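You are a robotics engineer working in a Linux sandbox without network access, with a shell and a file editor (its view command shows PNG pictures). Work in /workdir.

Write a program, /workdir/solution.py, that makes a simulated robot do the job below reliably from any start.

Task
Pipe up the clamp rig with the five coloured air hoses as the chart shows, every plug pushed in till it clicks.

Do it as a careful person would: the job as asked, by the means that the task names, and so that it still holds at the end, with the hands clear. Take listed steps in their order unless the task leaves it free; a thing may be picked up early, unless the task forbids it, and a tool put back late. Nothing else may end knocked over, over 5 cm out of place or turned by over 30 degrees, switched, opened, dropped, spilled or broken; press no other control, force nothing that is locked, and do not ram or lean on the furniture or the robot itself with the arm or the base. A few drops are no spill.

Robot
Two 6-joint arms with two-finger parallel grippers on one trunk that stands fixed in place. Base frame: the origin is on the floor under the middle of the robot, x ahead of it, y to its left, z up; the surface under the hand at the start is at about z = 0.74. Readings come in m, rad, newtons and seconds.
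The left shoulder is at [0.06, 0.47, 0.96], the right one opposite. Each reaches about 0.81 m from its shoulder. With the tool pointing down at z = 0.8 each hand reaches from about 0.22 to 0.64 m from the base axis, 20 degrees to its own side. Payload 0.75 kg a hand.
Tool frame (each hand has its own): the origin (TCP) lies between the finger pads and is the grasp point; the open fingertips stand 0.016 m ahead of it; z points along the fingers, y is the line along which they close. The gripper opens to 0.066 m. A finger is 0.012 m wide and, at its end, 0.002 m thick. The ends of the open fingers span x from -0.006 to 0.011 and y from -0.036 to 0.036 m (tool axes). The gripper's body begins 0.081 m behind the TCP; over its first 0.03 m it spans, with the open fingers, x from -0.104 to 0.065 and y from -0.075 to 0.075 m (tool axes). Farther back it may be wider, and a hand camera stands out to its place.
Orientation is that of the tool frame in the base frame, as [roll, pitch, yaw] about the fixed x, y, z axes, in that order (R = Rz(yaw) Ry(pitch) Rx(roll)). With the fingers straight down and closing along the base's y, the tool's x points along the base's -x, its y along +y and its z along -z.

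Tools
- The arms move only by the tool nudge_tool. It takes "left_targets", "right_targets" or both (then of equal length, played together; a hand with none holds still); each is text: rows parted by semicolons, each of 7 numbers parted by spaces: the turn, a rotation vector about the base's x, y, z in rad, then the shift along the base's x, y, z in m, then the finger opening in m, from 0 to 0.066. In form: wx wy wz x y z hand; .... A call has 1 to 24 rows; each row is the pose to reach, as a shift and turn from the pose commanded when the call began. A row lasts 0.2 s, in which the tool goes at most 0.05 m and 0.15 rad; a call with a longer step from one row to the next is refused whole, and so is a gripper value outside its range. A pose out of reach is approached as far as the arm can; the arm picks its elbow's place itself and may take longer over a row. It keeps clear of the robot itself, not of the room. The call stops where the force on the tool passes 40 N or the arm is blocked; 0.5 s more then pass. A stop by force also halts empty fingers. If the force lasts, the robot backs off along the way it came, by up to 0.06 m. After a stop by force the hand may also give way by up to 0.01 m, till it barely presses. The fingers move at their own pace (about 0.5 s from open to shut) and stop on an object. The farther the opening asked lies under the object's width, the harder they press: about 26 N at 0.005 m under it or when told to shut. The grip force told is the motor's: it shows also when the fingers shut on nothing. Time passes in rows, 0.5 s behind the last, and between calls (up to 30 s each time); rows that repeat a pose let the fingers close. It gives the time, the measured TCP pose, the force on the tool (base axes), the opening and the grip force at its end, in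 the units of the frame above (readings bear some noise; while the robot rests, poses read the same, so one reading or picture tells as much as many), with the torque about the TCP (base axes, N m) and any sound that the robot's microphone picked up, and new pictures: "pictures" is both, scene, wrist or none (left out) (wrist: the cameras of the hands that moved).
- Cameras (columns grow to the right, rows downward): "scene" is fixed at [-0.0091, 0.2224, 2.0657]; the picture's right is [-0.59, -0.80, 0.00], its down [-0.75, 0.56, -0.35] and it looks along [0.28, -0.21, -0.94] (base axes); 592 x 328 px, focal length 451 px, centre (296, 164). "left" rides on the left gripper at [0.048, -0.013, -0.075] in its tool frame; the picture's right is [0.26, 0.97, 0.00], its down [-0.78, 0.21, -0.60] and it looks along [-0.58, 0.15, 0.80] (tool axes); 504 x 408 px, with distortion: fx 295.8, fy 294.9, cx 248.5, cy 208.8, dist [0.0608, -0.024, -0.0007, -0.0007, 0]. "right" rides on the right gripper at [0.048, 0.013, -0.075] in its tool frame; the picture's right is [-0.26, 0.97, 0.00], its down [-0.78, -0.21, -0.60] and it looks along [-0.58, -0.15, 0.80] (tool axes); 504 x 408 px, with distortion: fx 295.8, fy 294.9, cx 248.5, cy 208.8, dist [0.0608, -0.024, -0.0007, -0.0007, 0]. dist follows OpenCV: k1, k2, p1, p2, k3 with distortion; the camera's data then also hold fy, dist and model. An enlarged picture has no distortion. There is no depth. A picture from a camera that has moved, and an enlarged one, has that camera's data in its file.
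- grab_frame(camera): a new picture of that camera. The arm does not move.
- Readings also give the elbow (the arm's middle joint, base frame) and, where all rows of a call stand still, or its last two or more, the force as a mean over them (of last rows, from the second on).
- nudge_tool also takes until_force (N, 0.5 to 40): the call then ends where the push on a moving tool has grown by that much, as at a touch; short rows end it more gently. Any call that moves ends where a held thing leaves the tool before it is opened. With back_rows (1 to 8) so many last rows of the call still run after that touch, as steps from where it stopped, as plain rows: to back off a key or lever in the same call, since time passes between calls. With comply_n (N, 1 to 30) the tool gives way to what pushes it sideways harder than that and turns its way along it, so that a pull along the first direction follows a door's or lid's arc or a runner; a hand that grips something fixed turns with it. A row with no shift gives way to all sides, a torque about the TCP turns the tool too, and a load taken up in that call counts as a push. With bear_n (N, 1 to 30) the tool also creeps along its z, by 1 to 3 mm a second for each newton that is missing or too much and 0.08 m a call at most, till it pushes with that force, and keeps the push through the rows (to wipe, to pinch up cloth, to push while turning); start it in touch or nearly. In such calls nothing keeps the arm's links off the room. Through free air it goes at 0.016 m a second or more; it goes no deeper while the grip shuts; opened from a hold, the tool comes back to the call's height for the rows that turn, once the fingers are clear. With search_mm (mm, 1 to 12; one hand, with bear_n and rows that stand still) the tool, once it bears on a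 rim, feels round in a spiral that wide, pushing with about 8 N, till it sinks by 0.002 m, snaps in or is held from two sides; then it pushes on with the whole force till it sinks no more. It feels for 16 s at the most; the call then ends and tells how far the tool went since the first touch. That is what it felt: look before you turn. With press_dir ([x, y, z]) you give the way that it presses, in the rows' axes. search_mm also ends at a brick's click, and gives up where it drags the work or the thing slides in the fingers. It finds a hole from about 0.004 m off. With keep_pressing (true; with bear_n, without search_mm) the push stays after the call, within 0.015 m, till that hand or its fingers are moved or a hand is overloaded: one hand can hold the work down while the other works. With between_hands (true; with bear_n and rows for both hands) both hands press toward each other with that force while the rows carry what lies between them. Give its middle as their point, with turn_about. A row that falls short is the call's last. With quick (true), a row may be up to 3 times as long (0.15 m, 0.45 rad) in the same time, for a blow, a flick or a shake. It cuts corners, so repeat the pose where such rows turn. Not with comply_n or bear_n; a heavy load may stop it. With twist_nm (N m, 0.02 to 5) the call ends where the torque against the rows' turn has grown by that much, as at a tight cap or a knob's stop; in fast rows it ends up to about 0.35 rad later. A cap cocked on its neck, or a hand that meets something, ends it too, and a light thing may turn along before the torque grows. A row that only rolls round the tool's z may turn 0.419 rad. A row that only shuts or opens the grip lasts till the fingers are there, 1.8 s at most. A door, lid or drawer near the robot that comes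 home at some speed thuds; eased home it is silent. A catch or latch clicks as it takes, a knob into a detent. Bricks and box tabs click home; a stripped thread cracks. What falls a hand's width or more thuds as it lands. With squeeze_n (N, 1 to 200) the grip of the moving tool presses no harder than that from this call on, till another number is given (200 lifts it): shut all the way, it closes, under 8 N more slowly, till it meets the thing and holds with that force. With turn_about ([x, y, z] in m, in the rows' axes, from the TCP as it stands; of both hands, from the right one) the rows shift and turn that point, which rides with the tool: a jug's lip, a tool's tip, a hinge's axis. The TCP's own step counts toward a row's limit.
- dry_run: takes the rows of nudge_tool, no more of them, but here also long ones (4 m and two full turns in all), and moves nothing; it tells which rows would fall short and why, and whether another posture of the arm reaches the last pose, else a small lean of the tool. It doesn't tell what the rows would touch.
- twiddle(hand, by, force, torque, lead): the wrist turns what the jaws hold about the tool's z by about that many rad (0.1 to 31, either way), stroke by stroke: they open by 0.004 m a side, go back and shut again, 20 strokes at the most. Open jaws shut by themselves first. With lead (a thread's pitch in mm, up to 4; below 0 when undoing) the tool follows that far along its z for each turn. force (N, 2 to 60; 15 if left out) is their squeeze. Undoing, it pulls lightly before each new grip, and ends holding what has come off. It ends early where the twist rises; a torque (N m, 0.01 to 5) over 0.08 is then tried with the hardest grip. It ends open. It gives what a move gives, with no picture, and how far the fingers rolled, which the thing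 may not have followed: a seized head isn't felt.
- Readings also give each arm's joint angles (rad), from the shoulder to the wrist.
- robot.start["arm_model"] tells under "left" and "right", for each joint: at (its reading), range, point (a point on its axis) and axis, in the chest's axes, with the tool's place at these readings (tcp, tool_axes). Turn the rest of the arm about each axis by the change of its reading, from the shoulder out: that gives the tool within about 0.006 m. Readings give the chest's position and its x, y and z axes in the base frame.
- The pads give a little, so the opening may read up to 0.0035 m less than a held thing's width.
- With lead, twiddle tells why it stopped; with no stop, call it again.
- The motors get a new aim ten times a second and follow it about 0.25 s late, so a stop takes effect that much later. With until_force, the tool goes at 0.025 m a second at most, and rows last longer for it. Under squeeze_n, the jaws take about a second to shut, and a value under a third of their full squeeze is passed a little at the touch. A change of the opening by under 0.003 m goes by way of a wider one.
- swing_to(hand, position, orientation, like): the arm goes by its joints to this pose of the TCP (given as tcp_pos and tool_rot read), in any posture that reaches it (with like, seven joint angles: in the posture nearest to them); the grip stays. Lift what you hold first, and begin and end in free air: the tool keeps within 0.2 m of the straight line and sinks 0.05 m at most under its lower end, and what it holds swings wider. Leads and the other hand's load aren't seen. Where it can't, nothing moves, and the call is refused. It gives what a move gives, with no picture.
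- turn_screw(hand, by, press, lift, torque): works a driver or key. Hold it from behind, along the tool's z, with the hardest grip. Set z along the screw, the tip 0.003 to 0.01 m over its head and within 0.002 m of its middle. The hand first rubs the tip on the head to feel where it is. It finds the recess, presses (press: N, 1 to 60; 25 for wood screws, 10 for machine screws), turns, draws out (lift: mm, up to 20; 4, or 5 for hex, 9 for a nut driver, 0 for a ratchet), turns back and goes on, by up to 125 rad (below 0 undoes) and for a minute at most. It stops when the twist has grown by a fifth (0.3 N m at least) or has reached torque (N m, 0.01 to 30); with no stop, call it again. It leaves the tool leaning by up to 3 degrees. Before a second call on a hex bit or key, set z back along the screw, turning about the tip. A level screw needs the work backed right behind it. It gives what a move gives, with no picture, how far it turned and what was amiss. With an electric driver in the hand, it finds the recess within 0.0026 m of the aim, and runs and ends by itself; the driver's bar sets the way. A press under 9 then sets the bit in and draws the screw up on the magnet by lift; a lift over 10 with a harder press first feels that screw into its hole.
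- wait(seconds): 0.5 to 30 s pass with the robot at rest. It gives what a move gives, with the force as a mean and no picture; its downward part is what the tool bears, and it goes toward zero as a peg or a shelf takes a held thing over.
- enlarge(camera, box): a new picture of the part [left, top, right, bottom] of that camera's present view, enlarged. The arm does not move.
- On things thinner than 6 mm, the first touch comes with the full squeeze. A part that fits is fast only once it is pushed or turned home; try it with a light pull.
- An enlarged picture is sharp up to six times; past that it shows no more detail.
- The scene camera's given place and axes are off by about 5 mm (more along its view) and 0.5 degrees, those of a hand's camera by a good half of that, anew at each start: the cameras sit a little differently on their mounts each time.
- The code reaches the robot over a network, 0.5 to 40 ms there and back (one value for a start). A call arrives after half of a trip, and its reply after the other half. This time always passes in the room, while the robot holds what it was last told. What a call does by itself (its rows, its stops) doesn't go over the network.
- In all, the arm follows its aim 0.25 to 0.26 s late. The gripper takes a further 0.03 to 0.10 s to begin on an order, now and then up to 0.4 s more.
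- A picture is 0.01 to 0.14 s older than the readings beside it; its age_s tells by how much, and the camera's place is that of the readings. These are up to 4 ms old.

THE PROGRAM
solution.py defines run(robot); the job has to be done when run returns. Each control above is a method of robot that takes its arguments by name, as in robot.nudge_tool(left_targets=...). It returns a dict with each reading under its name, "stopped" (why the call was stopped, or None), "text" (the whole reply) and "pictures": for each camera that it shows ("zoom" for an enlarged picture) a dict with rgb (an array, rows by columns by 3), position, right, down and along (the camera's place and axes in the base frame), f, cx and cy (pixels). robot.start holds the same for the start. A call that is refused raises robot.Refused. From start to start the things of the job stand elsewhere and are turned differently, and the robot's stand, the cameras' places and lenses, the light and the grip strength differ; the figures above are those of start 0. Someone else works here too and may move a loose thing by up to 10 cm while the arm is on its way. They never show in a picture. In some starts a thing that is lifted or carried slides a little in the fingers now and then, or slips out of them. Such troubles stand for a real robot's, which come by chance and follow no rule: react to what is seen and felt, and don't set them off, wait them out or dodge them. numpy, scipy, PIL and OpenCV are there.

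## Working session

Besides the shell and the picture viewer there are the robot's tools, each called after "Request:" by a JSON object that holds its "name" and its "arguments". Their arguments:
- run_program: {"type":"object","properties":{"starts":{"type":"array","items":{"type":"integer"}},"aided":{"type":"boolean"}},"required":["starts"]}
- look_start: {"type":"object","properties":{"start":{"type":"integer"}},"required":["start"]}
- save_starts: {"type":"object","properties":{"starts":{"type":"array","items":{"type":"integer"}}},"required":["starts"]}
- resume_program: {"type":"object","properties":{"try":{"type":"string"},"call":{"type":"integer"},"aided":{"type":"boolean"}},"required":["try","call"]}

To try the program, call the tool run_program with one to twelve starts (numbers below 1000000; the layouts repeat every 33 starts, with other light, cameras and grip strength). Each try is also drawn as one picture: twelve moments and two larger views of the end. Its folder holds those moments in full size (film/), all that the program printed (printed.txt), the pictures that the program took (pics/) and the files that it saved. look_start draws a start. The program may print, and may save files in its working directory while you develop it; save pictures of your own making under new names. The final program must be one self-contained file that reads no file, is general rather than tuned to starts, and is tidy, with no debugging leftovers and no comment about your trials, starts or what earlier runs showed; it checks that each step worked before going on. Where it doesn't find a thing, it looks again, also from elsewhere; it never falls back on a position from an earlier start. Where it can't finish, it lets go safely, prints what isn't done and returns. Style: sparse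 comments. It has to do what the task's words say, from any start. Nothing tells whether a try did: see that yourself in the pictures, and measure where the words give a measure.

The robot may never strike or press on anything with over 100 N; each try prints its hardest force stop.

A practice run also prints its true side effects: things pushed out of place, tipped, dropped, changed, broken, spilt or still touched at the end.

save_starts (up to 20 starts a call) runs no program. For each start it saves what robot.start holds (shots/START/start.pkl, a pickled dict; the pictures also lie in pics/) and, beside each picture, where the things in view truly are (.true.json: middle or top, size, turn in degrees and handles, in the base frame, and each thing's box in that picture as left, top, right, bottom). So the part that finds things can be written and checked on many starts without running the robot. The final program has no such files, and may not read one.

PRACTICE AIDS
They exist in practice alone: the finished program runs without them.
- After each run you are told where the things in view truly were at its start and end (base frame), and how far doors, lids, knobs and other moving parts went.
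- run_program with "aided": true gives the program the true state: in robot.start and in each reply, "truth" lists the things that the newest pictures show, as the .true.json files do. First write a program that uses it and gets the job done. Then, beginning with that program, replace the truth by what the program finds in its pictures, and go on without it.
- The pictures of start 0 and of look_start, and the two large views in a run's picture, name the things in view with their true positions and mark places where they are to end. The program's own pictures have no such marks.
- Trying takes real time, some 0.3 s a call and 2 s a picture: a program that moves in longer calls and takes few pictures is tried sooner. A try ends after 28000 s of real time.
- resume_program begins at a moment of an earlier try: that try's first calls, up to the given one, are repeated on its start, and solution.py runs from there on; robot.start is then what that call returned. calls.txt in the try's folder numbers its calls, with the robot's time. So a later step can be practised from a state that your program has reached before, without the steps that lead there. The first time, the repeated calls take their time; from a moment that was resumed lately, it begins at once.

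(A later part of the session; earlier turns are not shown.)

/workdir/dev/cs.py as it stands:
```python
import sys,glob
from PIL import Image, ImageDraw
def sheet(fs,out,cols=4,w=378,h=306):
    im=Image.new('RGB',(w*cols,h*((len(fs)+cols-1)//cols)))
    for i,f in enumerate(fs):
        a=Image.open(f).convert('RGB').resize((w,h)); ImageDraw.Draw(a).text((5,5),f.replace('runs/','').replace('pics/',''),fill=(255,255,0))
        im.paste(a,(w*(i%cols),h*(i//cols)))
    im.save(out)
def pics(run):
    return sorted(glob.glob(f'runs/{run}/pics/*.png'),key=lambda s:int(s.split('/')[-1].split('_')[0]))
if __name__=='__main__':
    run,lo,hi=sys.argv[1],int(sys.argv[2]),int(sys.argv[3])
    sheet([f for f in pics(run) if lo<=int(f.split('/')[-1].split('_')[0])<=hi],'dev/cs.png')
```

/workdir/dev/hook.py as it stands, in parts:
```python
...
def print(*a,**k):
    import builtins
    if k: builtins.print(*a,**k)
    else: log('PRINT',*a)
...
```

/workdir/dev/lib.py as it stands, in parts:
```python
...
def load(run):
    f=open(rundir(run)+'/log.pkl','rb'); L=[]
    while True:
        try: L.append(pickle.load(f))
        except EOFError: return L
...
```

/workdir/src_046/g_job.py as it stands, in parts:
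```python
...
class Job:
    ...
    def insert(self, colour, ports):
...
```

```bash
cd /workdir && tail -12 runs/048_start460/calls.txt; head -5 runs/048_start460/calls.txt; grep -v "nudge_tool$\|grab_frame$\|enlarge$" runs/048_start460/calls.txt | head; python3 - <<'E'
import sys, json
sys.path.insert(0,'dev')
from cs import pics
for r in ('048_start460',):
    fs=pics(r)
    print([f.split('/')[-1][:-4] for f in fs])
    print(json.load(open(fs[-1][:-4]+'.json')))
E
grep -n "grab_frame\|enlarge" runs/048_start460/calls.txt | awk '{print $1,$2}' | cut -d: -f2 | xargs; ls dev | head -80
```

```text
648 948.4 s nudge_tool
649 953.2 s nudge_tool
650 957.3 s nudge_tool
651 957.3 s grab_frame
652 959.5 s nudge_tool
653 959.5 s grab_frame
654 962.5 s nudge_tool
655 965.2 s nudge_tool
656 965.2 s grab_frame
657 966.8 s nudge_tool
658 966.8 s grab_frame
659 969.2 s nudge_tool
1 0.7 s nudge_tool
2 3.3 s nudge_tool
3 4.0 s swing_to
4 5.1 s nudge_tool
5 7.0 s nudge_tool
3 4.0 s swing_to
6 7.8 s swing_to
63 108.0 s wait
161 231.5 s wait
248 348.7 s wait
330 457.9 s swing_to
331 458.7 s swing_to
374 532.8 s wait
500 709.6 s wait
['000_scene', '000_left', '000_right', '010_left', '012_left', '015_left', '017_left', '020_left', '024_right', '027_right', '029_right', '032_right', '034_right', '036_right', '040_right', '043_right', '045_left', '048_left', '052_right', '054_right', '056_right', '061_right', '063_right', '066_right', '068_zoom', '075_zoom', '080_zoom', '083_left', '085_left', '088_left', '090_zoom', '098_zoom', '102_zoom', '104_zoom', '106_zoom', '108_zoom', '119_zoom', '122_zoom', '143_zoom', '145_zoom', '147_zoom', '149_zoom', '173_left', '175_left', '177_left', '179_zoom', '186_zoom', '190_zoom', '193_right', '195_right', '197_right', '199_zoom', '206_zoom', '209_zoom',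 '212_zoom', '214_zoom', '216_zoom', '241_zoom', '243_zoom', '245_zoom', '268_right', '270_right', '272_right', '274_zoom', '280_zoom', '285_zoom', '287_left', '289_left', '292_left', '294_zoom', '300_zoom', '303_zoom', '305_zoom', '328_zoom', '330_zoom', '332_zoom', '334_zoom', '357_left', '359_left', '361_left', '364_zoom', '379_left', '382_left', '384_left', '386_left', '389_right', '391_right', '393_right', '395_right', '397_right', '401_left', '403_left', '405_left', '407_zoom', '414_zoom', '418_zoom', '421_right', '423_right', '425_right', '427_zoom', '433_zoom', '436_zoom', '438_zoom', '441_zoom', '451_zoom', '453_zoom', '455_zoom', '470_zoom', '473_zoom', '475_zoom', '503_zoom', '505_zoom', '507_zoom', '531_zoom', '533_right', '536_right', '538_zoom', '545_zoom', '550_zoom', '552_left', '554_left', '556_left', '558_zoom', '565_zoom', '569_zoom', '571_zoom', '573_zoom', '592_zoom', '600_zoom', '602_right', '604_zoom', '606_right', '608_right', '610_zoom', '626_left', '628_left', '631_right', '633_right', '636_right', '638_right', '643_left', '645_left', '647_left', '649_left', '652_right', '654_right', '656_right', '658_right', '660_right', '663_right', '665_right', '667_right', '669_zoom', '676_zoom', '680_zoom', '682_zoom', '684_zoom', '705_left', '707_left', '711_right', '713_right']
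{'position': [0.3445, -0.1996, 1.0637], 'right': [-0.6045, 0.7774, -0.174], 'down': [0.4213, 0.4974, 0.7584], 'along': [0.6761, 0.385, -0.6282], 'f': 295.8, 'cx': 248.5, 'cy': 208.8, 'fy': 294.9, 'dist': [0.0608, -0.024, -0.0007, -0.0007, 0], 'model': 'radial', 'age_s': 0.111}
8 10.5 10 13.8 12 16.7 14 20.4 16 22.4 19 30.7 21 34.5 23 37.9 25 41.8 27 43.8 29 46.1 32 53.7 34 57.1 36 60.7 38 63.3 41 69.0 43 71.3 45 73.5 48 82.6 50 84.2 52 90.2 54 91.7 60 97.7 64 108.0 66 113.0 68 116.6 70 124.2 72 125.7 79 133.1 82 138.5 84 139.8 86 142.4 88 144.5 98 153.6 100 156.1 119 176.7 121 177.8 123 180.5 125 182.7 146 209.8 148 211.1 150 215.6 152 217.2 158 222.9 162 231.5 164 236.2 166 239.8 168 246.1 170 247.3 176 254.1 179 260.6 181 262.1 183 263.6 185 266.1 208 292.0 210 294.6 212 296.8 233 325.8 235 327.3 237 331.9 239 333.3 245 339.2 249 348.7 251 353.5 253 357.1 255 365.6 257 366.9 263 373.6 266 380.1 268 382.7 289 406.6 291 408.0 293 410.6 295 413.1 317 438.6 319 440.7 321 448.2 323 450.1 338 473.6 340 476.0 342 478.7 344 481.3 347 486.8 349 489.1 351 491.4 353 493.9 355 495.9 358 507.4 360 509.0 362 514.7 364 516.0 371 522.7 375 532.8 377 537.6 379 541.1 381 548.5 383 549.9 389 556.7 392 562.8 394 565.3 396 567.5 406 576.1 408 578.8 410 580.9 425 596.1 427 597.8 429 600.6 456 633.3 458 635.8 460 638.0 483 675.9 485 679.5 488 690.8 490 692.2 497 699.1 501 709.6 503 714.4 505 718.1 507 726.5 509 727.9 516 735.4 519 741.9 521 744.5 523 746.8 542 768.0 549 782.7 551 784.9 553 790.2 555 792.2 557 797.0 559 799.4 574 826.1 576 830.1 579 837.6 581 841.8 584 847.9 586 852.7 590 870.2 592 872.9 594 874.7 596 876.2 599 882.9 601 885.3 603 887.2 605 889.3 607 890.8 610 904.5 612 906.3 614 912.3 616 914.5 622 920.6 626 926.1 628 928.6 630 930.9 651 957.3 653 959.5 656 965.2 658 966.8
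base.py
cal0.pkl
cal13.pkl
cal8.pkl
check037.png
check039.png
closeC.png
closeC.py
cs.png
cs.py
dabs.py
drops.py
e1.py
e10.py
e11.py
e12.py
e13.py
e14.py
e15.py
e16.py
e17.py
e2.py
e3.py
e4.py
e5.py
e6.py
e7.py
e8.py
e9.py
ed.py
ent.py
found0.pkl
found1.pkl
helddata.py
hl.py
hook.py
kin.py
lag.pkl
lagdata.py
last_a.png
last_b.png
last_c.png
last_d.png
lastviews.py
lg.sh
lib.py
m1.py
m2.py
m3.py
m4.py
m5.py
mk.sh
plot.py
rg.sh
rings.py
sh.py
sheet.py
solution_039.py
solution_046.py
sub.py
sum.sh
sv.py
sv2.py
t1.py
t10.py
t12.py
t13.py
t14.py
t15.py
t16.py
t17.py
t18.py
t19.py
t2.py
t20.py
t21.py
t22.py
t23.py
t24.py
t25.py
```

```bash
cd /workdir && sed -n 316,340p runs/048_start460/calls.txt; sed -n 498,507p solution.py; python3 - <<'E'
import sys
sys.path.insert(0,'dev')
from cs import pics,sheet
sheet([f for f in pics('048_start460') if 357<=int(f.split('/')[-1].split('_')[0])<=386],'dev/cs.png',4,470,380)
E
grep -v "nudge_tool$\|grab_frame$\|enlarge$" runs/048_start452/calls.txt; ls runs/048_start452/pics/*.png | sed 's/.*\///;s/.png//' | sort -n | xargs | cut -c1-1500
```

```text
316 438.6 s nudge_tool
317 438.6 s grab_frame
318 440.7 s nudge_tool
319 440.7 s grab_frame
320 448.2 s nudge_tool
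321 448.2 s grab_frame
322 450.1 s nudge_tool
323 450.1 s enlarge
324 452.0 s nudge_tool
325 452.7 s nudge_tool
326 453.4 s nudge_tool
327 454.9 s nudge_tool
328 456.2 s nudge_tool
329 457.2 s nudge_tool
330 457.9 s swing_to
331 458.7 s swing_to
332 459.4 s nudge_tool
333 460.5 s nudge_tool
334 462.6 s nudge_tool
335 468.0 s nudge_tool
336 470.9 s nudge_tool
337 473.6 s nudge_tool
338 473.6 s grab_frame
339 476.0 s nudge_tool
340 476.0 s grab_frame
        self.sag = np.where(moved, lag - np.sign(last) * self.band, np.clip(self.sag, lag - self.band, lag + self.band))

    def rebase(self):
        """Sets the robot's aim outright, so that it is known again."""
        self.command = self.read() + self.sag
        p, R = fk(self.hand, self.command)
        with contextlib.suppress(Halt):
            self.station.act("swing_to", hand=self.hand, position=p.tolist(), like=list(self.reading("joint angles")),
                             orientation=Rotation.from_matrix(R).as_euler("xyz").tolist())

3 3.8 s swing_to
6 7.3 s swing_to
64 106.3 s wait
72 133.5 s wait
93 176.7 s wait
102 205.9 s wait
323 620.0 s swing_to
324 620.8 s swing_to
379 707.4 s wait
455 810.7 s wait
539 926.1 s wait
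634 1058.1 s wait
000_left 000_right 000_scene 009_left 012_left 014_left 017_left 019_left 023_right 026_right 028_right 031_right 033_right 035_right 039_right 042_right 044_left 047_left 051_right 053_right 055_right 060_right 062_right 065_right 067_zoom 075_zoom 081_zoom 083_left 086_left 092_zoom 096_left 098_left 101_left 103_zoom 109_zoom 117_zoom 120_right 122_right 129_zoom 131_right 133_right 136_right 138_zoom 144_zoom 149_zoom 151_zoom 153_zoom 155_zoom 180_zoom 182_zoom 184_zoom 186_zoom 208_zoom 210_zoom 234_zoom 240_left 246_left 248_left 251_left 254_right 256_right 258_right 262_left 269_left 271_left 274_right 276_right 280_left 282_left 284_left 286_left 289_right 292_right 294_right 296_right 298_right 301_zoom 303_zoom 307_zoom 309_zoom 311_left 317_left 320_left 322_left 325_right 327_right 329_right 333_left 335_zoom 342_left 344_left 346_left 350_right 352_right 354_right 357_left 359_zoom 366_zoom 373_zoom 375_zoom 377_zoom 398_left 400_left 403_right 405_right 407_right 411_left 413_left 415_left 417_zoom 423_zoom 427_zoom 429_right 431_right 434_right 436_zoom 442_zoom 445_zoom 447_zoom 471_zoom 473_zoom 489_right 491_right 493_right 495_zoom 502_zoom 506_zoom 508_left 510_left 512_left 514_zoom 521_zoom 525_zoom 527_zoom 547_zoom 549_zoom 576_left 578_left 580_left 582_zoom 588_zoom 592_zoom 594_right 596_right 599_right 601_zoom 608_zoom 611_zoom 613_zoom 634_zoom 636_zoom 638_zoom 653_zoom 655_zoom 672_left 674_left 677_right 679_zoom 686_zoom 690_zoom 692_left 6
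```

View /workdir/dev/cs.png

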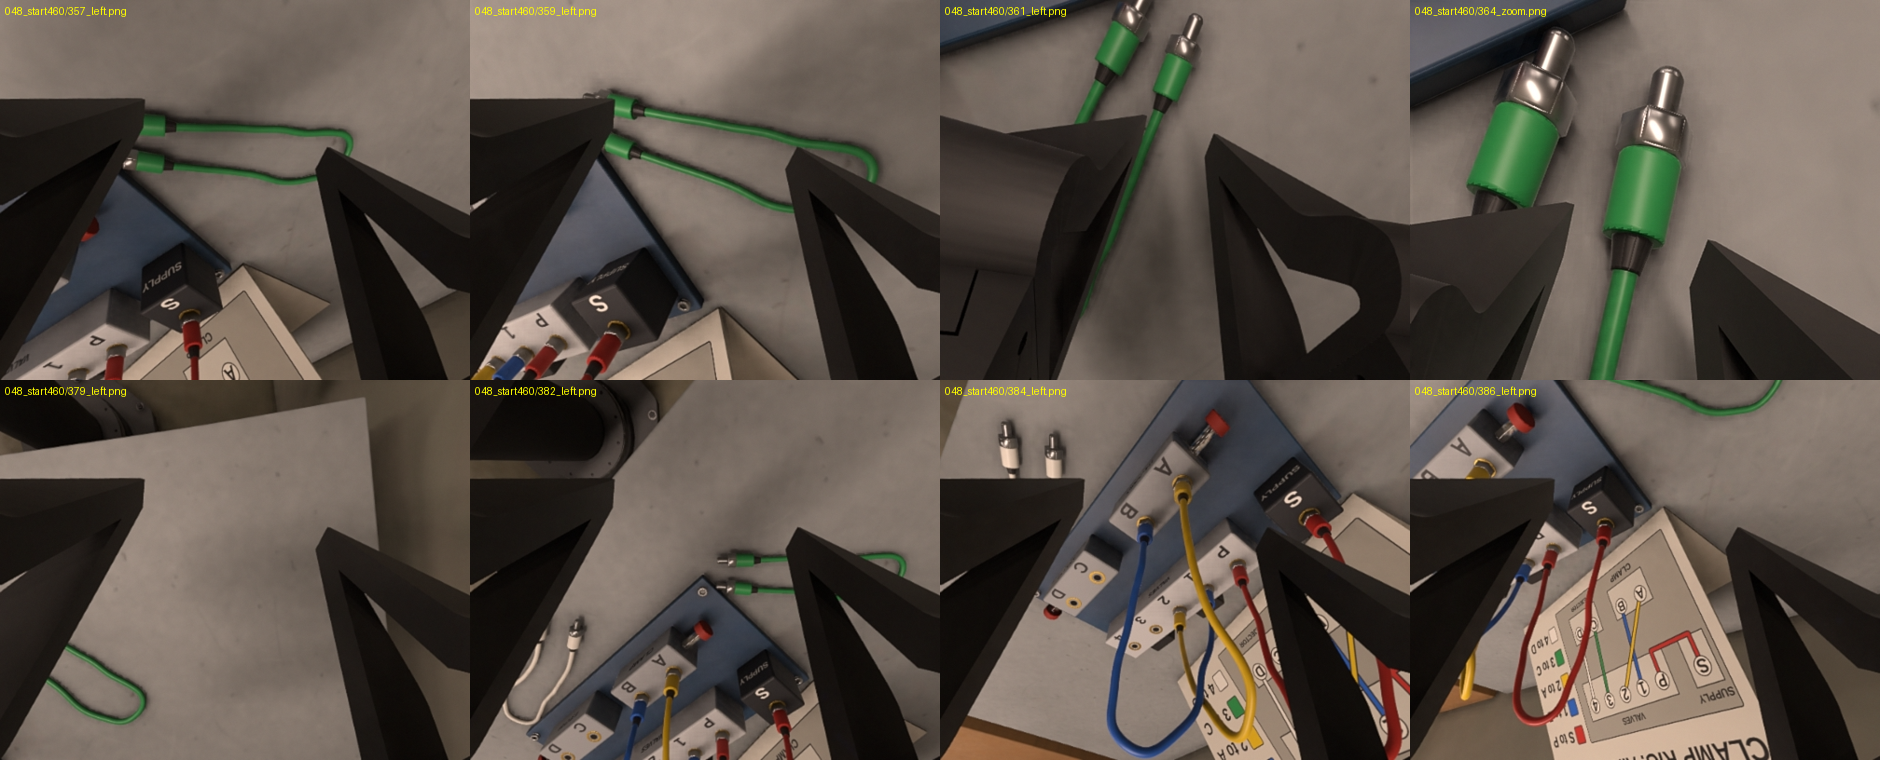

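```bash
cd /workdir && cmp solution.py dev/solution_046.py && cat > solution.py <<'E'
def run(robot):
    print(robot.start["text"])
E
sed -n 508,537p dev/solution_046.py
```

```text
    def follow(self, path, opening=None):
        return self.station.follow({self: path}, {self: opening})

    def move(self, p, R=None, opening=None, step=0.02):
        path = self.line(p, self.pose()[1] if R is None else R, step)
        if path is None:
            raise Halt(f"the {self.hand} arm can't reach that far")
        return self.follow(path, opening)

    def close_in(self, p, R):
        """Goes on to a pose close ahead by steps in which no joint turns back; returns by how much it is missed."""
        weights, force = np.array([1, 1, 1, 0.03, 0.03, 0.03]), np.array(self.reading("force"))
        for share in (0.6, 0.9, 0.9):
            p1, R1 = self.pose()
            if norm(p - p1) < 0.0012 or norm(self.reading("force") - force) > 14:
                break
            J = weights[:, None] * jacobian(self.hand, self.read() + self.error[:6]) * self.way
            goal = share * weights * np.r_[p - p1, turn_of(R @ R1.T)]
            steps = nnls(np.vstack([J, 0.01 * np.eye(6)]), np.r_[goal, np.zeros(6)])[0]
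            self.station.play({self: [self.command + self.way * steps]})
        return norm(p - self.pose()[0])

    def stay(self, opening, rows=2, **options):
        self.opening = opening
        return self.station.act("nudge_tool", **{f"{self.hand}_targets": ";".join([f"0 0 0 0 0 0 {opening:.4f}"] * rows)}, **options)

    def check_grip(self):
        if not HOLD_RANGE[0] < self.width < HOLD_RANGE[1]:
            raise BadGrip(self, "is not held")
```

Request:
{"name": "resume_program", "arguments": {"try": "048_start460", "call": 330}}

```text
start 460: the program ran to its end; ended at 458 s after 0 calls; force stops 0; side effects: none; picture: runs/049_start460/film.png
truly, at the start (base frame, m): red air hose middle [0.505, -0.323, 0.744]; red hose plug middle [0.395, -0.304, 0.747], turned 159.0 degrees; red hose plug middle [0.41, -0.264, 0.747], turned 160.0 degrees; blue air hose middle [0.527, 0.265, 0.75]; blue hose plug middle [0.43, 0.309, 0.749], turned 43.0 degrees; blue hose plug middle [0.448, 0.34, 0.748], turned 42.0 degrees; yellow air hose middle [0.478, -0.469, 0.744]; yellow hose plug middle [0.369, -0.444, 0.747], turned 156.0 degrees; yellow hose plug middle [0.386, -0.405, 0.747], turned 157.0 degrees; green air hose middle [0.561, 0.26, 0.747]; green hose plug middle [0.472, 0.195, 0.748], turned 125.0 degrees; green hose plug middle [0.463, 0.21, 0.748], turned 101.0 degrees; white air hose middle [0.372, -0.152, 0.744]; white hose plug middle [0.319, -0.059, 0.747], turned 119.0 degrees; white hose plug middle [0.356, -0.039, 0.747], turned 118.0 degrees; hose chart middle [0.766, -0.038, 0.873], turned -75.0 degrees
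truly, at the end (base frame, m): red air hose middle [0.574, 0.045, 0.914]; red hose plug middle [0.568, 0.095, 0.811], turned -90.0 degrees; blue air hose middle [0.51, -0.041, 0.905]; yellow air hose middle [0.526, -0.017, 0.902]; green air hose middle [0.512, 0.233, 0.744]; green hose plug middle [0.445, 0.145, 0.747], turned -138.0 degrees; green hose plug middle [0.422, 0.169, 0.747], turned -133.0 degrees; white air hose middle [0.372, -0.152, 0.744]; white hose plug middle [0.319, -0.058, 0.747], turned 119.0 degrees; white hose plug middle [0.356, -0.039, 0.747], turned 118.0 degrees; hose chart middle [0.766, -0.038, 0.873], turned -75.0 degrees
t: 457.9
left_tcp_pos: [0.4353, 0.1812, 0.7809]
left_tool_rot: [3.037, -0.674, -2.223]
left_force: [-2.3, 1.1, -1.3]
left_ft_torque: [0.03, -0.04, -0.01]
left_width: 0.0
left_finger_force: 15.4
left_joint angles: [0.41, 0.857, 0.0, 1.337, 0.639, 1.318, 1.007]
left_elbow: [0.3038, 0.3613, 1.1106]
right_tcp_pos: [0.2964, -0.4001, 1.0662]
right_tool_rot: [3.105, 0.039, 3.133]
right_force: [2.4, -0.1, 1.2]
right_ft_torque: [0.0, 0.17, 0.03]
right_width: 0.066
right_finger_force: 0.1
right_joint angles: [0.269, -0.401, 0.0, 1.953, 0.024, 1.546, 0.276]
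right_elbow: [-0.0014, -0.486, 1.2581]
chest position: [-0.0001, 0.0001, 0.96]
chest axes: [[1.0, 0.0, 0.0], [0.0, 1.0, 0.0], [0.0, 0.0, 1.0]]
```

Request:
{"name": "resume_program", "arguments": {"try": "048_start460", "call": 329}}

```text
start 460: the program ran to its end; ended at 457 s after 0 calls; force stops 0; side effects: none; picture: runs/050_start460/film.png
truly, at the start (base frame, m): red air hose middle [0.505, -0.323, 0.744]; red hose plug middle [0.395, -0.304, 0.747], turned 159.0 degrees; red hose plug middle [0.41, -0.264, 0.747], turned 160.0 degrees; blue air hose middle [0.527, 0.265, 0.75]; blue hose plug middle [0.43, 0.309, 0.749], turned 43.0 degrees; blue hose plug middle [0.448, 0.34, 0.748], turned 42.0 degrees; yellow air hose middle [0.478, -0.469, 0.744]; yellow hose plug middle [0.369, -0.444, 0.747], turned 156.0 degrees; yellow hose plug middle [0.386, -0.405, 0.747], turned 157.0 degrees; green air hose middle [0.561, 0.26, 0.747]; green hose plug middle [0.472, 0.195, 0.748], turned 125.0 degrees; green hose plug middle [0.463, 0.21, 0.748], turned 101.0 degrees; white air hose middle [0.372, -0.152, 0.744]; white hose plug middle [0.319, -0.059, 0.747], turned 119.0 degrees; white hose plug middle [0.356, -0.039, 0.747], turned 118.0 degrees; hose chart middle [0.766, -0.038, 0.873], turned -75.0 degrees
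truly, at the end (base frame, m): red air hose middle [0.574, 0.045, 0.914]; red hose plug middle [0.568, 0.095, 0.811], turned -90.0 degrees; blue air hose middle [0.51, -0.041, 0.905]; yellow air hose middle [0.526, -0.017, 0.902]; green air hose middle [0.512, 0.233, 0.744]; green hose plug middle [0.445, 0.145, 0.747], turned -138.0 degrees; green hose plug middle [0.422, 0.169, 0.747], turned -133.0 degrees; white air hose middle [0.372, -0.152, 0.744]; white hose plug middle [0.319, -0.058, 0.747], turned 119.0 degrees; white hose plug middle [0.356, -0.039, 0.747], turned 118.0 degrees; hose chart middle [0.766, -0.038, 0.873], turned -75.0 degrees
t: 457.2
left_tcp_pos: [0.4356, 0.1813, 0.7806]
left_tool_rot: [3.039, -0.672, -2.223]
left_force: [-5.6, 2.4, 1.0]
left_ft_torque: [-0.05, -0.21, 0.12]
left_width: 0.0
left_finger_force: 15.4
left_joint angles: [0.41, 0.857, 0.0, 1.337, 0.639, 1.316, 1.007]
left_elbow: [0.3038, 0.3613, 1.1106]
right_tcp_pos: [0.2964, -0.4001, 1.0663]
right_tool_rot: [3.107, 0.039, 3.133]
right_force: [2.6, 0.0, 1.3]
right_ft_torque: [0.0, 0.17, 0.03]
right_width: 0.066
right_finger_force: 0.1
right_joint angles: [0.269, -0.401, 0.0, 1.953, 0.024, 1.546, 0.276]
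right_elbow: [-0.0014, -0.486, 1.2581]
left joints allow a turn about the tool's z of: [4.014, -1.92]
chest position: [-0.0001, 0.0001, 0.96]
chest axes: [[1.0, 0.0, 0.0], [0.0, 1.0, 0.0], [0.0, 0.0, 1.0]]
stopped in row 1 (left hand): the held thing left the tool; the commanded pose is now the measured one
```

```bash
cd /workdir && cp dev/solution_046.py solution.py && md5sum solution.py
```

```text
b86446fb0c50dbc2097aebcdc185abeb  solution.py
```

```bash
cd /workdir && sed -n 522,576p runs/048_start460/calls.txt | xargs -n 20; grep -n "\.stay(\|\.act(" solution.py; python3 - <<'E'
import sys
sys.path.insert(0,'dev')
from cs import pics,sheet
sheet([f for f in pics('048_start460') if 573<=int(f.split('/')[-1].split('_')[0])<=633],'dev/cs.png',4,470,380)
E
sed -n 1845,1922p solution.py
```

```text
522 746.8 s nudge_tool 523 746.8 s enlarge 524 749.0 s nudge_tool 525 751.1 s nudge_tool 526 751.8 s nudge_tool
527 752.5 s nudge_tool 528 753.2 s nudge_tool 529 754.0 s nudge_tool 530 754.7 s nudge_tool 531 755.4 s nudge_tool
532 756.1 s nudge_tool 533 756.8 s nudge_tool 534 757.5 s nudge_tool 535 758.2 s nudge_tool 536 759.0 s nudge_tool
537 759.9 s nudge_tool 538 760.6 s nudge_tool 539 761.7 s nudge_tool 540 763.6 s nudge_tool 541 768.0 s nudge_tool
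542 768.0 s enlarge 543 771.1 s nudge_tool 544 771.8 s nudge_tool 545 773.5 s nudge_tool 546 775.4 s nudge_tool
547 780.2 s nudge_tool 548 782.7 s nudge_tool 549 782.7 s enlarge 550 784.8 s nudge_tool 551 784.9 s grab_frame
552 790.2 s nudge_tool 553 790.2 s enlarge 554 792.2 s nudge_tool 555 792.2 s grab_frame 556 797.0 s nudge_tool
557 797.0 s grab_frame 558 799.4 s nudge_tool 559 799.4 s enlarge 560 800.9 s nudge_tool 561 801.6 s nudge_tool
562 802.3 s nudge_tool 563 803.2 s nudge_tool 564 804.3 s nudge_tool 565 805.0 s nudge_tool 566 805.8 s nudge_tool
567 806.5 s nudge_tool 568 815.1 s nudge_tool 569 815.9 s nudge_tool 570 817.0 s nudge_tool 571 818.9 s nudge_tool
572 822.2 s nudge_tool 573 826.1 s nudge_tool 574 826.1 s grab_frame 575 830.1 s nudge_tool 576 830.1 s grab_frame
505:            self.station.act("swing_to", hand=self.hand, position=p.tolist(), like=list(self.reading("joint angles")),
532:        return self.station.act("nudge_tool", **{f"{self.hand}_targets": ";".join([f"0 0 0 0 0 0 {opening:.4f}"] * rows)}, **options)
552:            pic = station.act("enlarge", camera=self.hand, box=box)["pictures"]["zoom"]
554:            pic = station.act("grab_frame", camera=self.hand)["pictures"][self.hand]
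576:            pic = robot.start["pictures"].get(hand) or self.act("grab_frame", camera=hand)["pictures"][hand]
630:            reply = self.act("nudge_tool", **targets)
1678:        arm.stay(0.0, 4)
1698:        arm.stay(0.0, 4)
1796:                self.station.act("wait", seconds=4)
1958:        arm.stay(RELEASE)
    def waiting_place(self, arm, port, lean, partner):
        """Joint angles at which the second hand holds its plug near its port, clear of the first hand's work."""
        first, first_port, first_lean = partner
        socket = self.cal.port(first_port)
        p, R = upright_pose(first.held, socket, first_lean)
        busy = [body(first, q, 0.03) for q in (first.solve(p + d, R) for d in (-0.012 * UP, 0.05 * UP, -0.08 * R[:, 2])) if q is not None]
        options = []
        for away, bearing, height in itertools.product((0, 0.03, 0.06, 0.09, 0.12, 0.15), (-0.6, 0, 0.6), (0.06, 0.11)):
            tip = self.cal.port(port) + away * heading(lean + bearing) + height * UP
            q = arm.solve(*upright_pose(arm.held, tip, lean))
            if q is not None and q[4] > 0.2:
                balls = body(arm, q)
                apart = min(ball_gap(balls, b) for b in busy)
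                if apart > 0.025 and self.room.gap(balls) > 0.015 and norm(tip - socket) < HOSE_LENGTH - 0.07:
                    options.append((norm(tip - socket) * 5 + 30 * max(0, 0.05 - apart) + self.room.brush(balls), q))
        if not options:
            raise NoWay("the hands are in each other's way")
        return min(options, key=lambda option: option[0])[1]

    def insert(self, colour, ports):
        plan = self.share(ports)
        arm, port, lean = plan[0]
        socket = self.cal.port(port)
        goals = {arm: arm.reach(*upright_pose(arm.held, socket + 0.05 * UP, lean))}
        try:
            if len(plan) > 1:
                goals[plan[1][0]] = self.waiting_place(*plan[1], plan[0])
            self.room.travel(goals)
        except NoWay:
            raise BadGrip(max((entry[0] for entry in plan), key=lambda a: a.tip[2]), "has no free way to its port") from None
        self.station.clicked = False
        for back, aside in ENTRIES[self.missed.count(port) % 2]:
            stroke = self.line_up(arm, colour, port, socket, lean)
            socket, stroke.socket = stroke.socket, stroke.socket + rot_z(lean) @ [back, aside, 0] / 1000
            if stroke.enter():
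                self.entered = stroke
                return
            stroke.withdraw()
        self.missed.append(port)
        raise Halt(f"the {colour} plug didn't go into port {port}")

    def viewpoints(self, arm, socket, lean):
        """Level shifts of the tip, the smallest first, at which the socket is within the hand's picture."""
        shifts = []
        for back, aside in ((0, 0), (6, 0), (8, 9), (8, -9), (14, 14), (14, -14), (24, 16), (24, -16)):
            shift = rot_z(lean) @ [back, aside, 0] / 1000
            q = arm.solve(*upright_pose(arm.held, socket + shift + 0.008 * UP, lean))
            if q is not None and self.room.gap(body(arm, q)) > 0.003:
                view = arm.sight(q)
                if view.inside(view.project(socket + RING[1] * heading(lean)), 6):
                    shifts.append(shift)
        return shifts or [np.zeros(3)]

    def line_up(self, arm, colour, port, socket, lean):
        """Brings the tip to just over the socket, as this hand sees both."""
        for _ in range(3):
            arm.move(*upright_pose(arm.held, socket + 0.024 * UP, lean), step=0.008)
            if self.gauge_held(arm, colour) < 0.002:
                break
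        stroke = Stroke(arm, port, socket, lean)
        shifts = self.viewpoints(arm, socket, lean)
        for height in (0.01, 0.008, 0.006):
            stroke.shift = shifts[0]
            stroke.run_up(height)
            seen = gauge_socket(arm.look(stroke.socket, 3.5), stroke.socket)
            if seen is not None:
                stroke.socket, off = seen, norm(seen - stroke.socket)
                if off < 0.002:
                    break
            elif height < 0.01:
                shifts = shifts[1:] or shifts
        stroke.shift = np.zeros(3)
        if stroke.socket is socket:
            self.room.blind.append((socket, lean))
            stroke.withdraw()
            raise Halt(f"port {port} is hidden")
        return stroke
```

View /workdir/dev/cs.png

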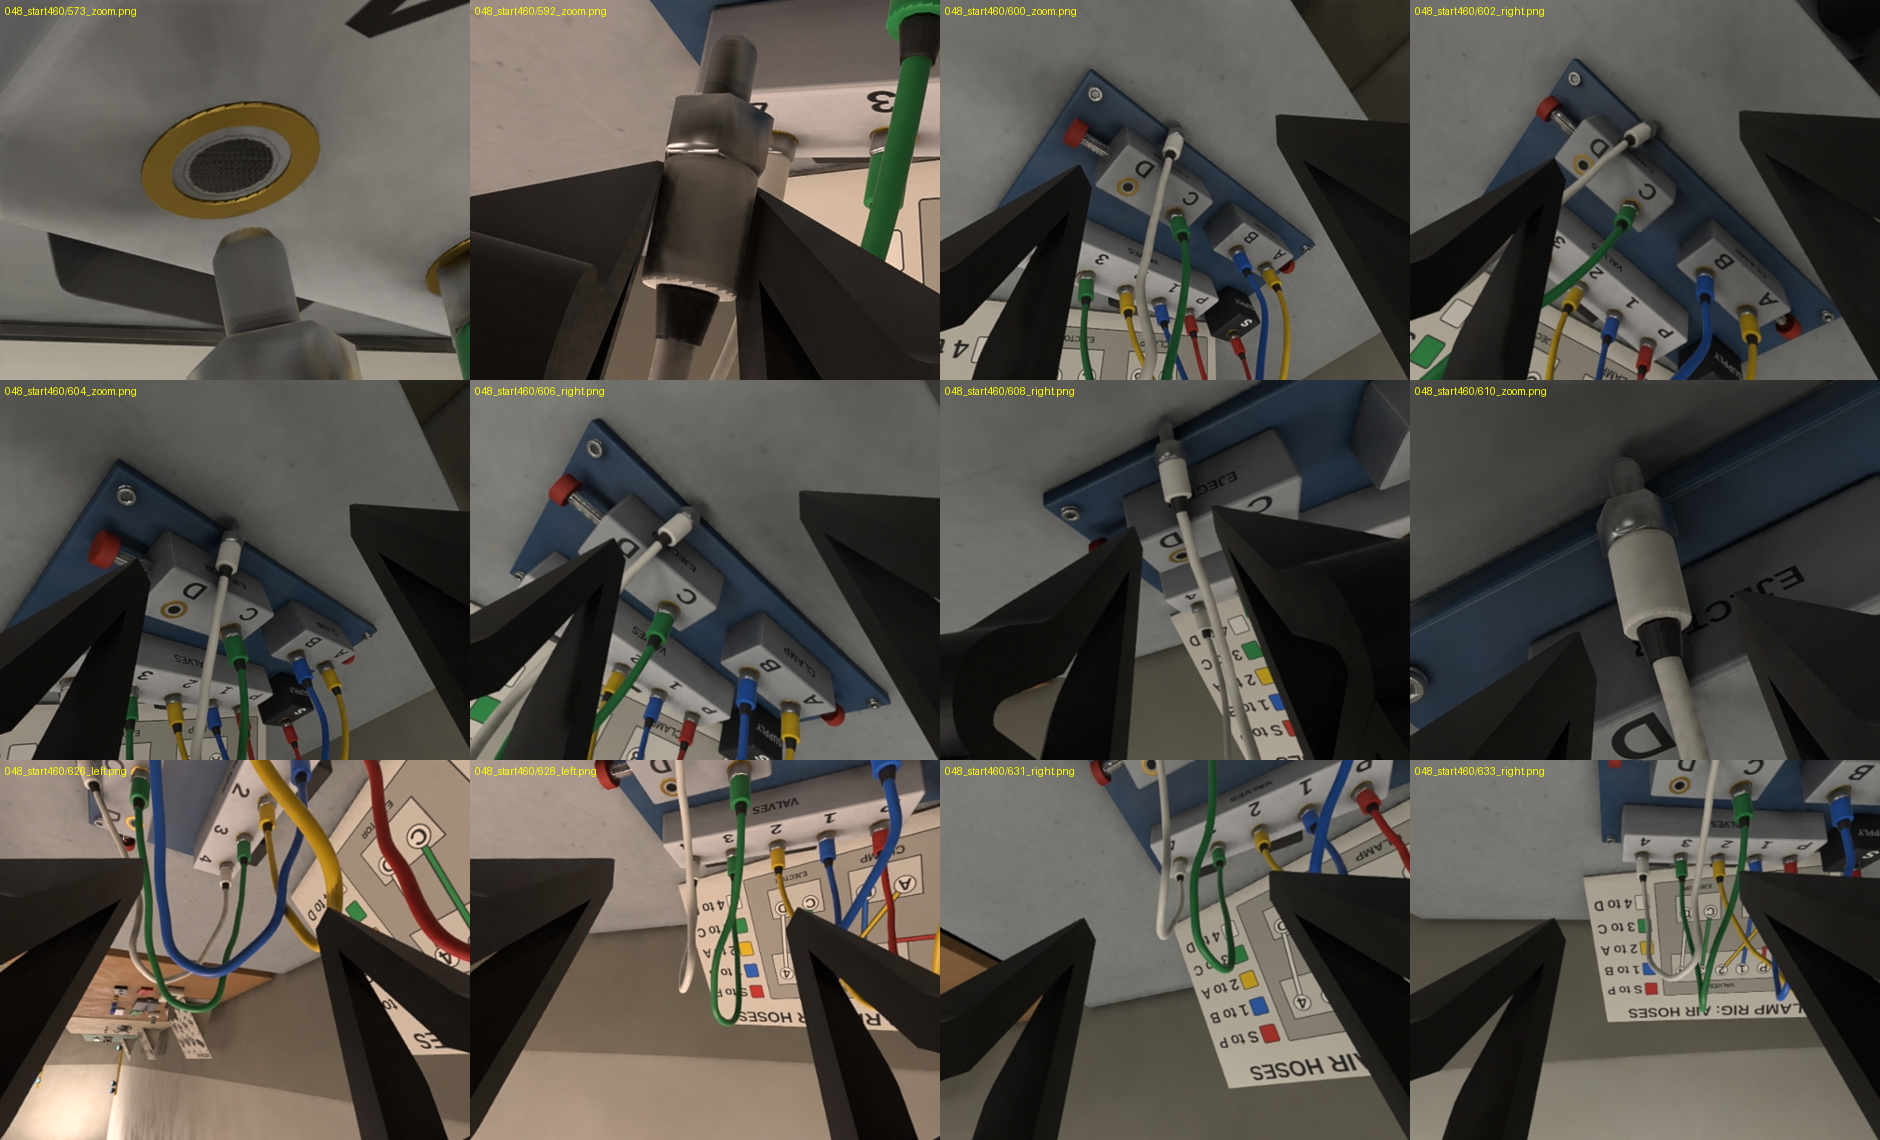

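```bash
cd /workdir && cmp solution.py dev/solution_046.py && cat > solution.py <<'E'
def run(robot):
    print(robot.start["text"])
    robot.grab_frame(camera="right")
E
sed -n 1014,1045p dev/solution_046.py; sed -n 1078,1222p dev/solution_046.py
```

```text
def finger_points(opening):
    return np.array([(x, side * y, 0.016 - back) for back in (0, 0.012, 0.026, 0.042, 0.06, 0.08) for side in (-1, 1)
                     for x in (-0.0021 - 0.33 * min(back, 0.06), 0.0079 + 0.22 * min(back, 0.06))
                     for y in (opening / 2, opening / 2 + 0.002 + 0.42 * min(back, 0.06))])


def body(arm, q, opening=None):
    """Balls that cover an arm from the elbow on: middles and radii."""
    elbow, wrist, p, R = chain(arm.hand, q + arm.error[:6])
    local = np.vstack([finger_points(max(arm.opening, 0.015) if opening is None else opening), HAND_BODY])
    forearm = np.linspace(elbow, wrist, 7)
    return (np.vstack([p + (local + arm.error[12:]) @ R.T, forearm]),
            np.r_[np.clip(0.08 * (0.016 - local[:, 2]), 0, 0.006), np.full(len(forearm), 0.04)])


def box_gap(points, boxes):
    over = np.maximum(boxes[:, 0] - points[:, None], points[:, None] - boxes[:, 1])
    return (np.linalg.norm(np.maximum(over, 0), axis=-1) + np.minimum(over.max(-1), 0)).min(1)


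def ball_gap(a, b):
    return float((cdist(a[0], b[0]) - a[1][:, None] - b[1]).min())


def grasp_pose(plug, side, slant, depth=0.011):
    """The tool pose for gripping a plug from this side, the fingers slanting toward its tip."""
    side = unit(side - plug.axis * (side @ plug.axis))
    R = frame(plug.axis * np.cos(slant) - side * np.sin(slant), plug.axis)
    return plug.at(GRIP_AT) - R @ [0.003, 0, depth], R


def upright_pose(held, tip, lean):
class Room:
    """What the arms have to keep clear of, and the ways round it."""

    def __init__(self, station):
        self.station, self.cal = station, station.cal
        self.seated = {}
        self.chart = None
        self.hose = None
        self.free_end = None
        self.blind = []

    @property
    def anchor(self):
        """Where the hose being worked on leaves the rig, if one end of it is in."""
        ports = [name for name, colour in self.seated.items() if colour == self.hose]
        return self.cal.port(ports[0]) + 0.04 * UP if len(ports) == 1 else None

    def gap(self, balls):
        """The least distance to anything hard."""
        points, radii = balls
        gaps = np.minimum(points[:, 2] - TABLE, box_gap(points, PLATFORM))
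        if self.cal.rig is not None:
            local = (points - self.cal.to_world(np.zeros(3))) @ rot_z(self.cal.rig[2])
            plugs = [[PORTS[name] - [0.007, 0.007, 0], PORTS[name] + [0.007, 0.007, 0.06]] for name in self.seated]
            gaps = np.minimum(gaps, box_gap(local, np.array([*RIG_PARTS, *plugs])))
        if self.chart is not None:
            gaps = np.minimum(gaps, self.chart.gap(points))
        return float((gaps - radii).min())

    def brush(self, balls, loose=False):
        """A cost for coming near the hoses that are plugged in at both ends; with `loose`, also near one with a free end."""
        arches = [arch(self.cal.port(a), self.cal.port(b)) for a, b in itertools.combinations(self.seated, 2)
                  if self.seated[a] == self.seated[b]]
        if loose and self.anchor is not None and self.free_end is not None:
            arches.append(arch(self.anchor - 0.04 * UP, self.free_end))
        if not arches:
            return 0.0
        return float(np.maximum(0.03 - (cdist(balls[0], np.vstack(arches)) - balls[1][:, None]).min(0), 0).sum()) * 30

    def leans(self, arm, held, socket):
        """The bearings toward which this hand can lean to put a plug in a socket, with their costs, best first."""
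        options = []
        home = np.arctan2(*(shoulder(arm.hand) - socket)[1::-1])
        for lean in home + np.radians(np.arange(-80, 81, 5)):
            poses = [upright_pose(held, socket + height * UP, lean) for height in (-0.014, 0.05)]
            qs = [arm.solve(*pose) for pose in poses]
            if any(q is None or q[4] < 0.2 for q in qs):
                continue
            balls = body(arm, qs[0], RELEASE)
            gap = self.gap(balls)
            if gap > 0:
                sight = np.linspace(socket, arm.sight(qs[0]).eye, 8)[1:] + 0.008 * UP
                hidden = any(cdist(sight[:, :2], self.cal.port(name)[None, :2]).min() < 0.018 for name in self.seated)
                hidden += sum(norm(place - socket) < 0.02 and abs(bearing - lean) < 0.4 for place, bearing in self.blind)
                twist = np.abs(qs[1] - arm.read())[[3, 5]].sum() if held is arm.held else 0
                cost = (max(awkward(q) for q in qs) + self.brush(balls) + 150 * max(0, 0.008 - gap) + 3 * hidden
                        + 0.3 * abs(lean - home) + 0.4 * max(0, twist - 4.5))
                options.append((cost, lean))
        return sorted(options)

    def hands_for(self, port):
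        """The arms that can plug this port about as well as any."""
        leans = {arm: self.leans(arm, nominal_hold(), self.cal.port(port)) for arm in self.station.arms.values()}
        costs = {arm: options[0][0] for arm, options in leans.items() if options}
        return [arm for arm in costs if costs[arm] < min(costs.values()) + 1.5]

    def slants(self, arm, ports):
        """The slants of grip with which this hand gets to its port about as well as with any."""
        socket = self.cal.port(near_port(arm, ports))
        counts = {s: len(self.leans(arm, nominal_hold(np.radians(s)), socket)) for s in (44, 50, 56, 63)}
        return [s for s in counts if counts[s] >= min(10, 0.6 * max(counts.values())) or not counts[50]]

    def grasps(self, arm, plug, slants, other, hose=None):
        """The ways in which this hand can grip a plug, clear of the other arm's balls: (cost, side, slant)."""
        plug = Plug(np.maximum(plug.centre, [-1, -1, TABLE + BODY_R]), plug.axis)
        across = frame(plug.axis, UP if abs(plug.axis[2]) < 0.9 else heading(0))
        # A hand that comes from under the arch of a hose gets caught in it.
        under = np.zeros(3) if hose is None or self.anchor is None else unit((self.anchor - plug.centre) * [1, 1, 0])
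        options = []
        for roll, slant in itertools.product(np.radians(np.arange(0, 360, 10)), np.radians(slants)):
            side = across @ heading(roll)
            p, R = grasp_pose(plug, side, slant)
            qs = [arm.solve(p - back * R[:, 2], R) for back in (0, 0.07)]
            if any(q is None or q[4] < 0.2 for q in qs) or R[2, 2] > 0.1 or side @ under > 0.3:
                continue
            balls = [body(arm, q, 0.026) for q in qs]
            fingers, rest = (min(self.gap((b[0][part], b[1][part])) for b in balls) for part in (slice(8, 48), slice(48, None)))
            apart = min(ball_gap(b, other) for b in balls)
            if min(fingers, rest) > 0 and self.gap(balls[0]) > -0.003 and apart > 0.02:
                cost = (max(awkward(q) for q in qs) + self.brush(balls[0]) + 3 * abs(slant - SLANT)
                        + 100 * max(0, 0.006 - fingers, 0.012 - rest) + 20 * max(0, 0.05 - apart))
                if hose is None:
                    cost += 2 * (across[2, 0] - side[2]) * across[2, 0]
                else:
                    cost += 80 * max(0, 0.008 - ahead(hose[-4:], p, R)[0].min()) + 0.5 * (across[2, 0] - side[2]) * across[2, 0]
                options.append((cost, side, slant))
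        return options

    def grip_depth(self, arm, plug, side, slant):
        """How near to the tool point the plug can be taken without the fingertips touching anything."""
        for depth in (0.006, 0.0085):
            q = arm.solve(*grasp_pose(plug, side, slant, depth))
            if q is not None and self.gap(body(arm, q, 0.028)) > 0.006:
                return depth
        return 0.011

    def standing_places(self, arm, takers):
        """Joint angles for standing the held plug on its tip, under the arch of its hose, where one of these arms can grip it."""
        axes = [nominal_hold(slant).axis for slant in (np.clip(arm.held.slant, 0.75, 1.0), 0.72)]
        holds, options = [Plug(arm.held.at(GRIP_AT) - GRIP_AT * axis, axis) for axis in axes], []
        for span, bearing in itertools.product((0.14, 0.17, 0.2, 0.23), np.radians(range(75, 286, 15))):
            spot = (self.anchor + span * heading(bearing)) * [1, 1, 0] + (TABLE + 0.02) * UP
            gap = self.gap((spot[None] + 0.018 * UP, 0))
            # The hose has to draw its plug out between the fingertips; drawn sideways, it stays hooked on a finger.
            mine = [(cost + 0.5 * k + 3 * max(0, angle_between(heading(lean), heading(bearing)) - 0.7), k, lean)
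                    for k, held in enumerate(holds) if gap > 0.022 for cost, lean in self.leans(arm, held, spot)]
            theirs = mine and [lean for taker in takers for lean in self.leans(taker, nominal_hold(), spot)]
            if theirs:
                cost, k, lean = min(mine)
                # A plug that no block stops is drawn in among the rig's parts.
                ways = [self.anchor + 0.125 * heading(bearing + aside) - 0.044 * UP for aside in (-0.15, 0.15)]
                cost += 1.5 * any(self.gap((point[None], 0)) > 0 for point in ways)
                cost += (min(theirs)[0] + 15 * abs(span - 0.16) + 3 * max(0, abs(bearing - np.pi) - 1) + 150 * max(0, 0.03 - gap)
                         + self.brush((arch(self.anchor - 0.04 * UP, spot), np.zeros(15))))
                options.append((cost, arm.reach(*upright_pose(holds[k], spot - 0.014 * UP, lean))))
        return [q for _, q in sorted(options, key=lambda option: option[0])]

    def lying_places(self, arm):
        """Joint angles for laying the held plug on the table where it is easy to grip, best first."""
        slant = np.clip(arm.held.slant, SLANT, np.pi - SLANT)
        options = []
        for x, y, bearing in itertools.product((0.29, 0.33, 0.4), np.arange(-0.4, 0.41, 0.05), np.radians(range(60, 301, 30))):
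            plug = Plug([x, y, TABLE + 0.025], heading(bearing))
            qs = [arm.solve(*grasp_pose(plug, UP, s)) for s in (slant, SLANT)]
            tail = plug.centre - (np.array([0.45, -0.3 * MIRROR[arm.hand], TABLE]) if self.anchor is None else self.anchor)
            if all(q is not None and q[4] > 0.2 for q in qs) and 0.1 < norm(tail) < HOSE_LENGTH - 0.08:
                balls = [body(arm, q, 0.028) for q in qs]
                winds = self.anchor is not None and abs((qs[0] - arm.read()) @ [-1, 0, 0, 1, 0, 1]) > 2.6
                if min(self.gap(b) for b in balls) > 0.01 and self.gap((plug.centre[None], 0)) > 0.024 and not winds:
                    cost = sum(awkward(q) + self.brush(b) for q, b in zip(qs, balls))
                    options.append((cost + angle_between(tail, plug.axis), qs[0]))
        return [q for _, q in sorted(options, key=lambda option: option[0])]

    def lifted(self, arm, q, height):
        """The same tool pose higher up, drawn in toward the shoulder as far as need be."""
```

Request:
{"name": "resume_program", "arguments": {"try": "048_start460", "call": 567}}

```text
start 460: the program ran to its end; ended at 807 s after 1 calls; force stops 0; side effects: ar white hose is still touched; picture: runs/051_start460/film.png
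truly, at the start (base frame, m): red air hose middle [0.505, -0.323, 0.744]; red hose plug middle [0.395, -0.304, 0.747], turned 159.0 degrees; red hose plug middle [0.41, -0.264, 0.747], turned 160.0 degrees; blue air hose middle [0.527, 0.265, 0.75]; blue hose plug middle [0.43, 0.309, 0.749], turned 43.0 degrees; blue hose plug middle [0.448, 0.34, 0.748], turned 42.0 degrees; yellow air hose middle [0.478, -0.469, 0.744]; yellow hose plug middle [0.369, -0.444, 0.747], turned 156.0 degrees; yellow hose plug middle [0.386, -0.405, 0.747], turned 157.0 degrees; green air hose middle [0.561, 0.26, 0.747]; green hose plug middle [0.472, 0.195, 0.748], turned 125.0 degrees; green hose plug middle [0.463, 0.21, 0.748], turned 101.0 degrees; white air hose middle [0.372, -0.152, 0.744]; white hose plug middle [0.319, -0.059, 0.747], turned 119.0 degrees; white hose plug middle [0.356, -0.039, 0.747], turned 118.0 degrees; hose chart middle [0.766, -0.038, 0.873], turned -75.0 degrees
truly, at the end (base frame, m): red air hose middle [0.574, 0.045, 0.914]; red hose plug middle [0.568, 0.095, 0.811], turned -90.0 degrees; blue air hose middle [0.51, -0.042, 0.904]; yellow air hose middle [0.526, -0.017, 0.902]; green air hose middle [0.492, -0.069, 0.893]; green hose plug middle [0.46, -0.107, 0.801], turned -25.0 degrees; green hose plug middle [0.506, -0.071, 0.772], turned -29.0 degrees; white air hose middle [0.505, -0.174, 0.879]; white hose plug middle [0.568, -0.181, 0.8], turned 43.0 degrees; white hose plug middle [0.411, -0.177, 0.764], turned 32.0 degrees; hose chart middle [0.766, -0.038, 0.873], turned -75.0 degrees
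t: 806.8
left_tcp_pos: [0.2886, 0.4089, 1.063]
left_tool_rot: [-3.136, 0.005, -3.141]
left_force: [3.1, -1.1, 0.5]
left_mean force: [2.62, -0.81, 0.08]
left_ft_torque: [0.01, -0.02, 0.02]
left_width: 0.065
left_finger_force: 0.0
left_joint angles: [0.258, -0.408, 0.0, 1.967, 0.003, 1.578, 0.258]
left_elbow: [-0.0037, 0.484, 1.2629]
right_tcp_pos: [0.4113, -0.1479, 0.7801]
right_tool_rot: [3.002, 0.269, 2.946]
right_force: [-6.4, -7.4, 2.7]
right_mean force: [-6.17, -5.46, 2.89]
right_ft_torque: [0.11, -0.17, 0.0]
right_width: 0.0002
right_finger_force: 16.0
right_joint angles: [0.803, 0.564, 0.0, 1.787, -0.284, 0.543, 1.204]
right_elbow: [0.2079, -0.317, 1.182]
right joints allow a turn about the tool's z of: [1.745, -4.189]
chest position: [-0.0001, 0.0001, 0.96]
chest axes: [[1.0, 0.0, 0.0], [0.0, 1.0, 0.0], [0.0, 0.0, 1.0]]
```

Request:
{"name": "resume_program", "arguments": {"try": "048_start460", "call": 566}}

```text
start 460: the program ran to its end; ended at 806 s after 1 calls; force stops 0; side effects: ar white hose b is still touched; ar white hose is still touched; picture: runs/052_start460/film.png
truly, at the start (base frame, m): red air hose middle [0.505, -0.323, 0.744]; red hose plug middle [0.395, -0.304, 0.747], turned 159.0 degrees; red hose plug middle [0.41, -0.264, 0.747], turned 160.0 degrees; blue air hose middle [0.527, 0.265, 0.75]; blue hose plug middle [0.43, 0.309, 0.749], turned 43.0 degrees; blue hose plug middle [0.448, 0.34, 0.748], turned 42.0 degrees; yellow air hose middle [0.478, -0.469, 0.744]; yellow hose plug middle [0.369, -0.444, 0.747], turned 156.0 degrees; yellow hose plug middle [0.386, -0.405, 0.747], turned 157.0 degrees; green air hose middle [0.561, 0.26, 0.747]; green hose plug middle [0.472, 0.195, 0.748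], turned 125.0 degrees; green hose plug middle [0.463, 0.21, 0.748], turned 101.0 degrees; white air hose middle [0.372, -0.152, 0.744]; white hose plug middle [0.319, -0.059, 0.747], turned 119.0 degrees; white hose plug middle [0.356, -0.039, 0.747], turned 118.0 degrees; hose chart middle [0.766, -0.038, 0.873], turned -75.0 degrees
truly, at the end (base frame, m): red air hose middle [0.574, 0.045, 0.914]; red hose plug middle [0.568, 0.095, 0.811], turned -90.0 degrees; blue air hose middle [0.51, -0.041, 0.905]; yellow air hose middle [0.526, -0.017, 0.902]; green air hose middle [0.517, -0.128, 0.907]; green hose plug middle [0.46, -0.108, 0.801], turned -20.0 degrees; green hose plug middle [0.568, -0.133, 0.8], turned -92.0 degrees; white air hose middle [0.499, -0.162, 0.882]; white hose plug middle [0.568, -0.181, 0.8], turned 43.0 degrees; white hose plug middle [0.412, -0.153, 0.762], turned 62.0 degrees; hose chart middle [0.766, -0.038, 0.873], turned -75.0 degrees
t: 805.8
left_tcp_pos: [0.2884, 0.4087, 1.0634]
left_tool_rot: [-3.133, 0.003, -3.14]
left_force: [2.8, -1.1, 0.2]
left_ft_torque: [-0.01, -0.07, 0.02]
left_width: 0.066
left_finger_force: 0.0
left_joint angles: [0.257, -0.408, 0.0, 1.965, 0.007, 1.58, 0.258]
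left_elbow: [-0.0015, 0.4858, 1.2563]
right_tcp_pos: [0.4153, -0.1457, 0.7981]
right_tool_rot: [2.981, 0.286, 2.937]
right_force: [-14.0, -12.6, 25.8]
right_ft_torque: [-0.7, 0.28, -0.25]
right_width: 0.0294
right_finger_force: 3.0
right_joint angles: [0.803, 0.525, 0.0, 1.785, -0.286, 0.559, 1.206]
right_elbow: [0.1986, -0.324, 1.1891]
right joints allow a turn about the tool's z of: [1.745, -4.189]
chest position: [-0.0006, -0.0, 0.96]
chest axes: [[1.0, 0.0, 0.0006], [0.0, 1.0, 0.0001], [-0.0006, -0.0001, 1.0]]
```

```bash
cd /workdir && cp dev/solution_046.py solution.py && md5sum solution.py
```

```text
b86446fb0c50dbc2097aebcdc185abeb  solution.py
```

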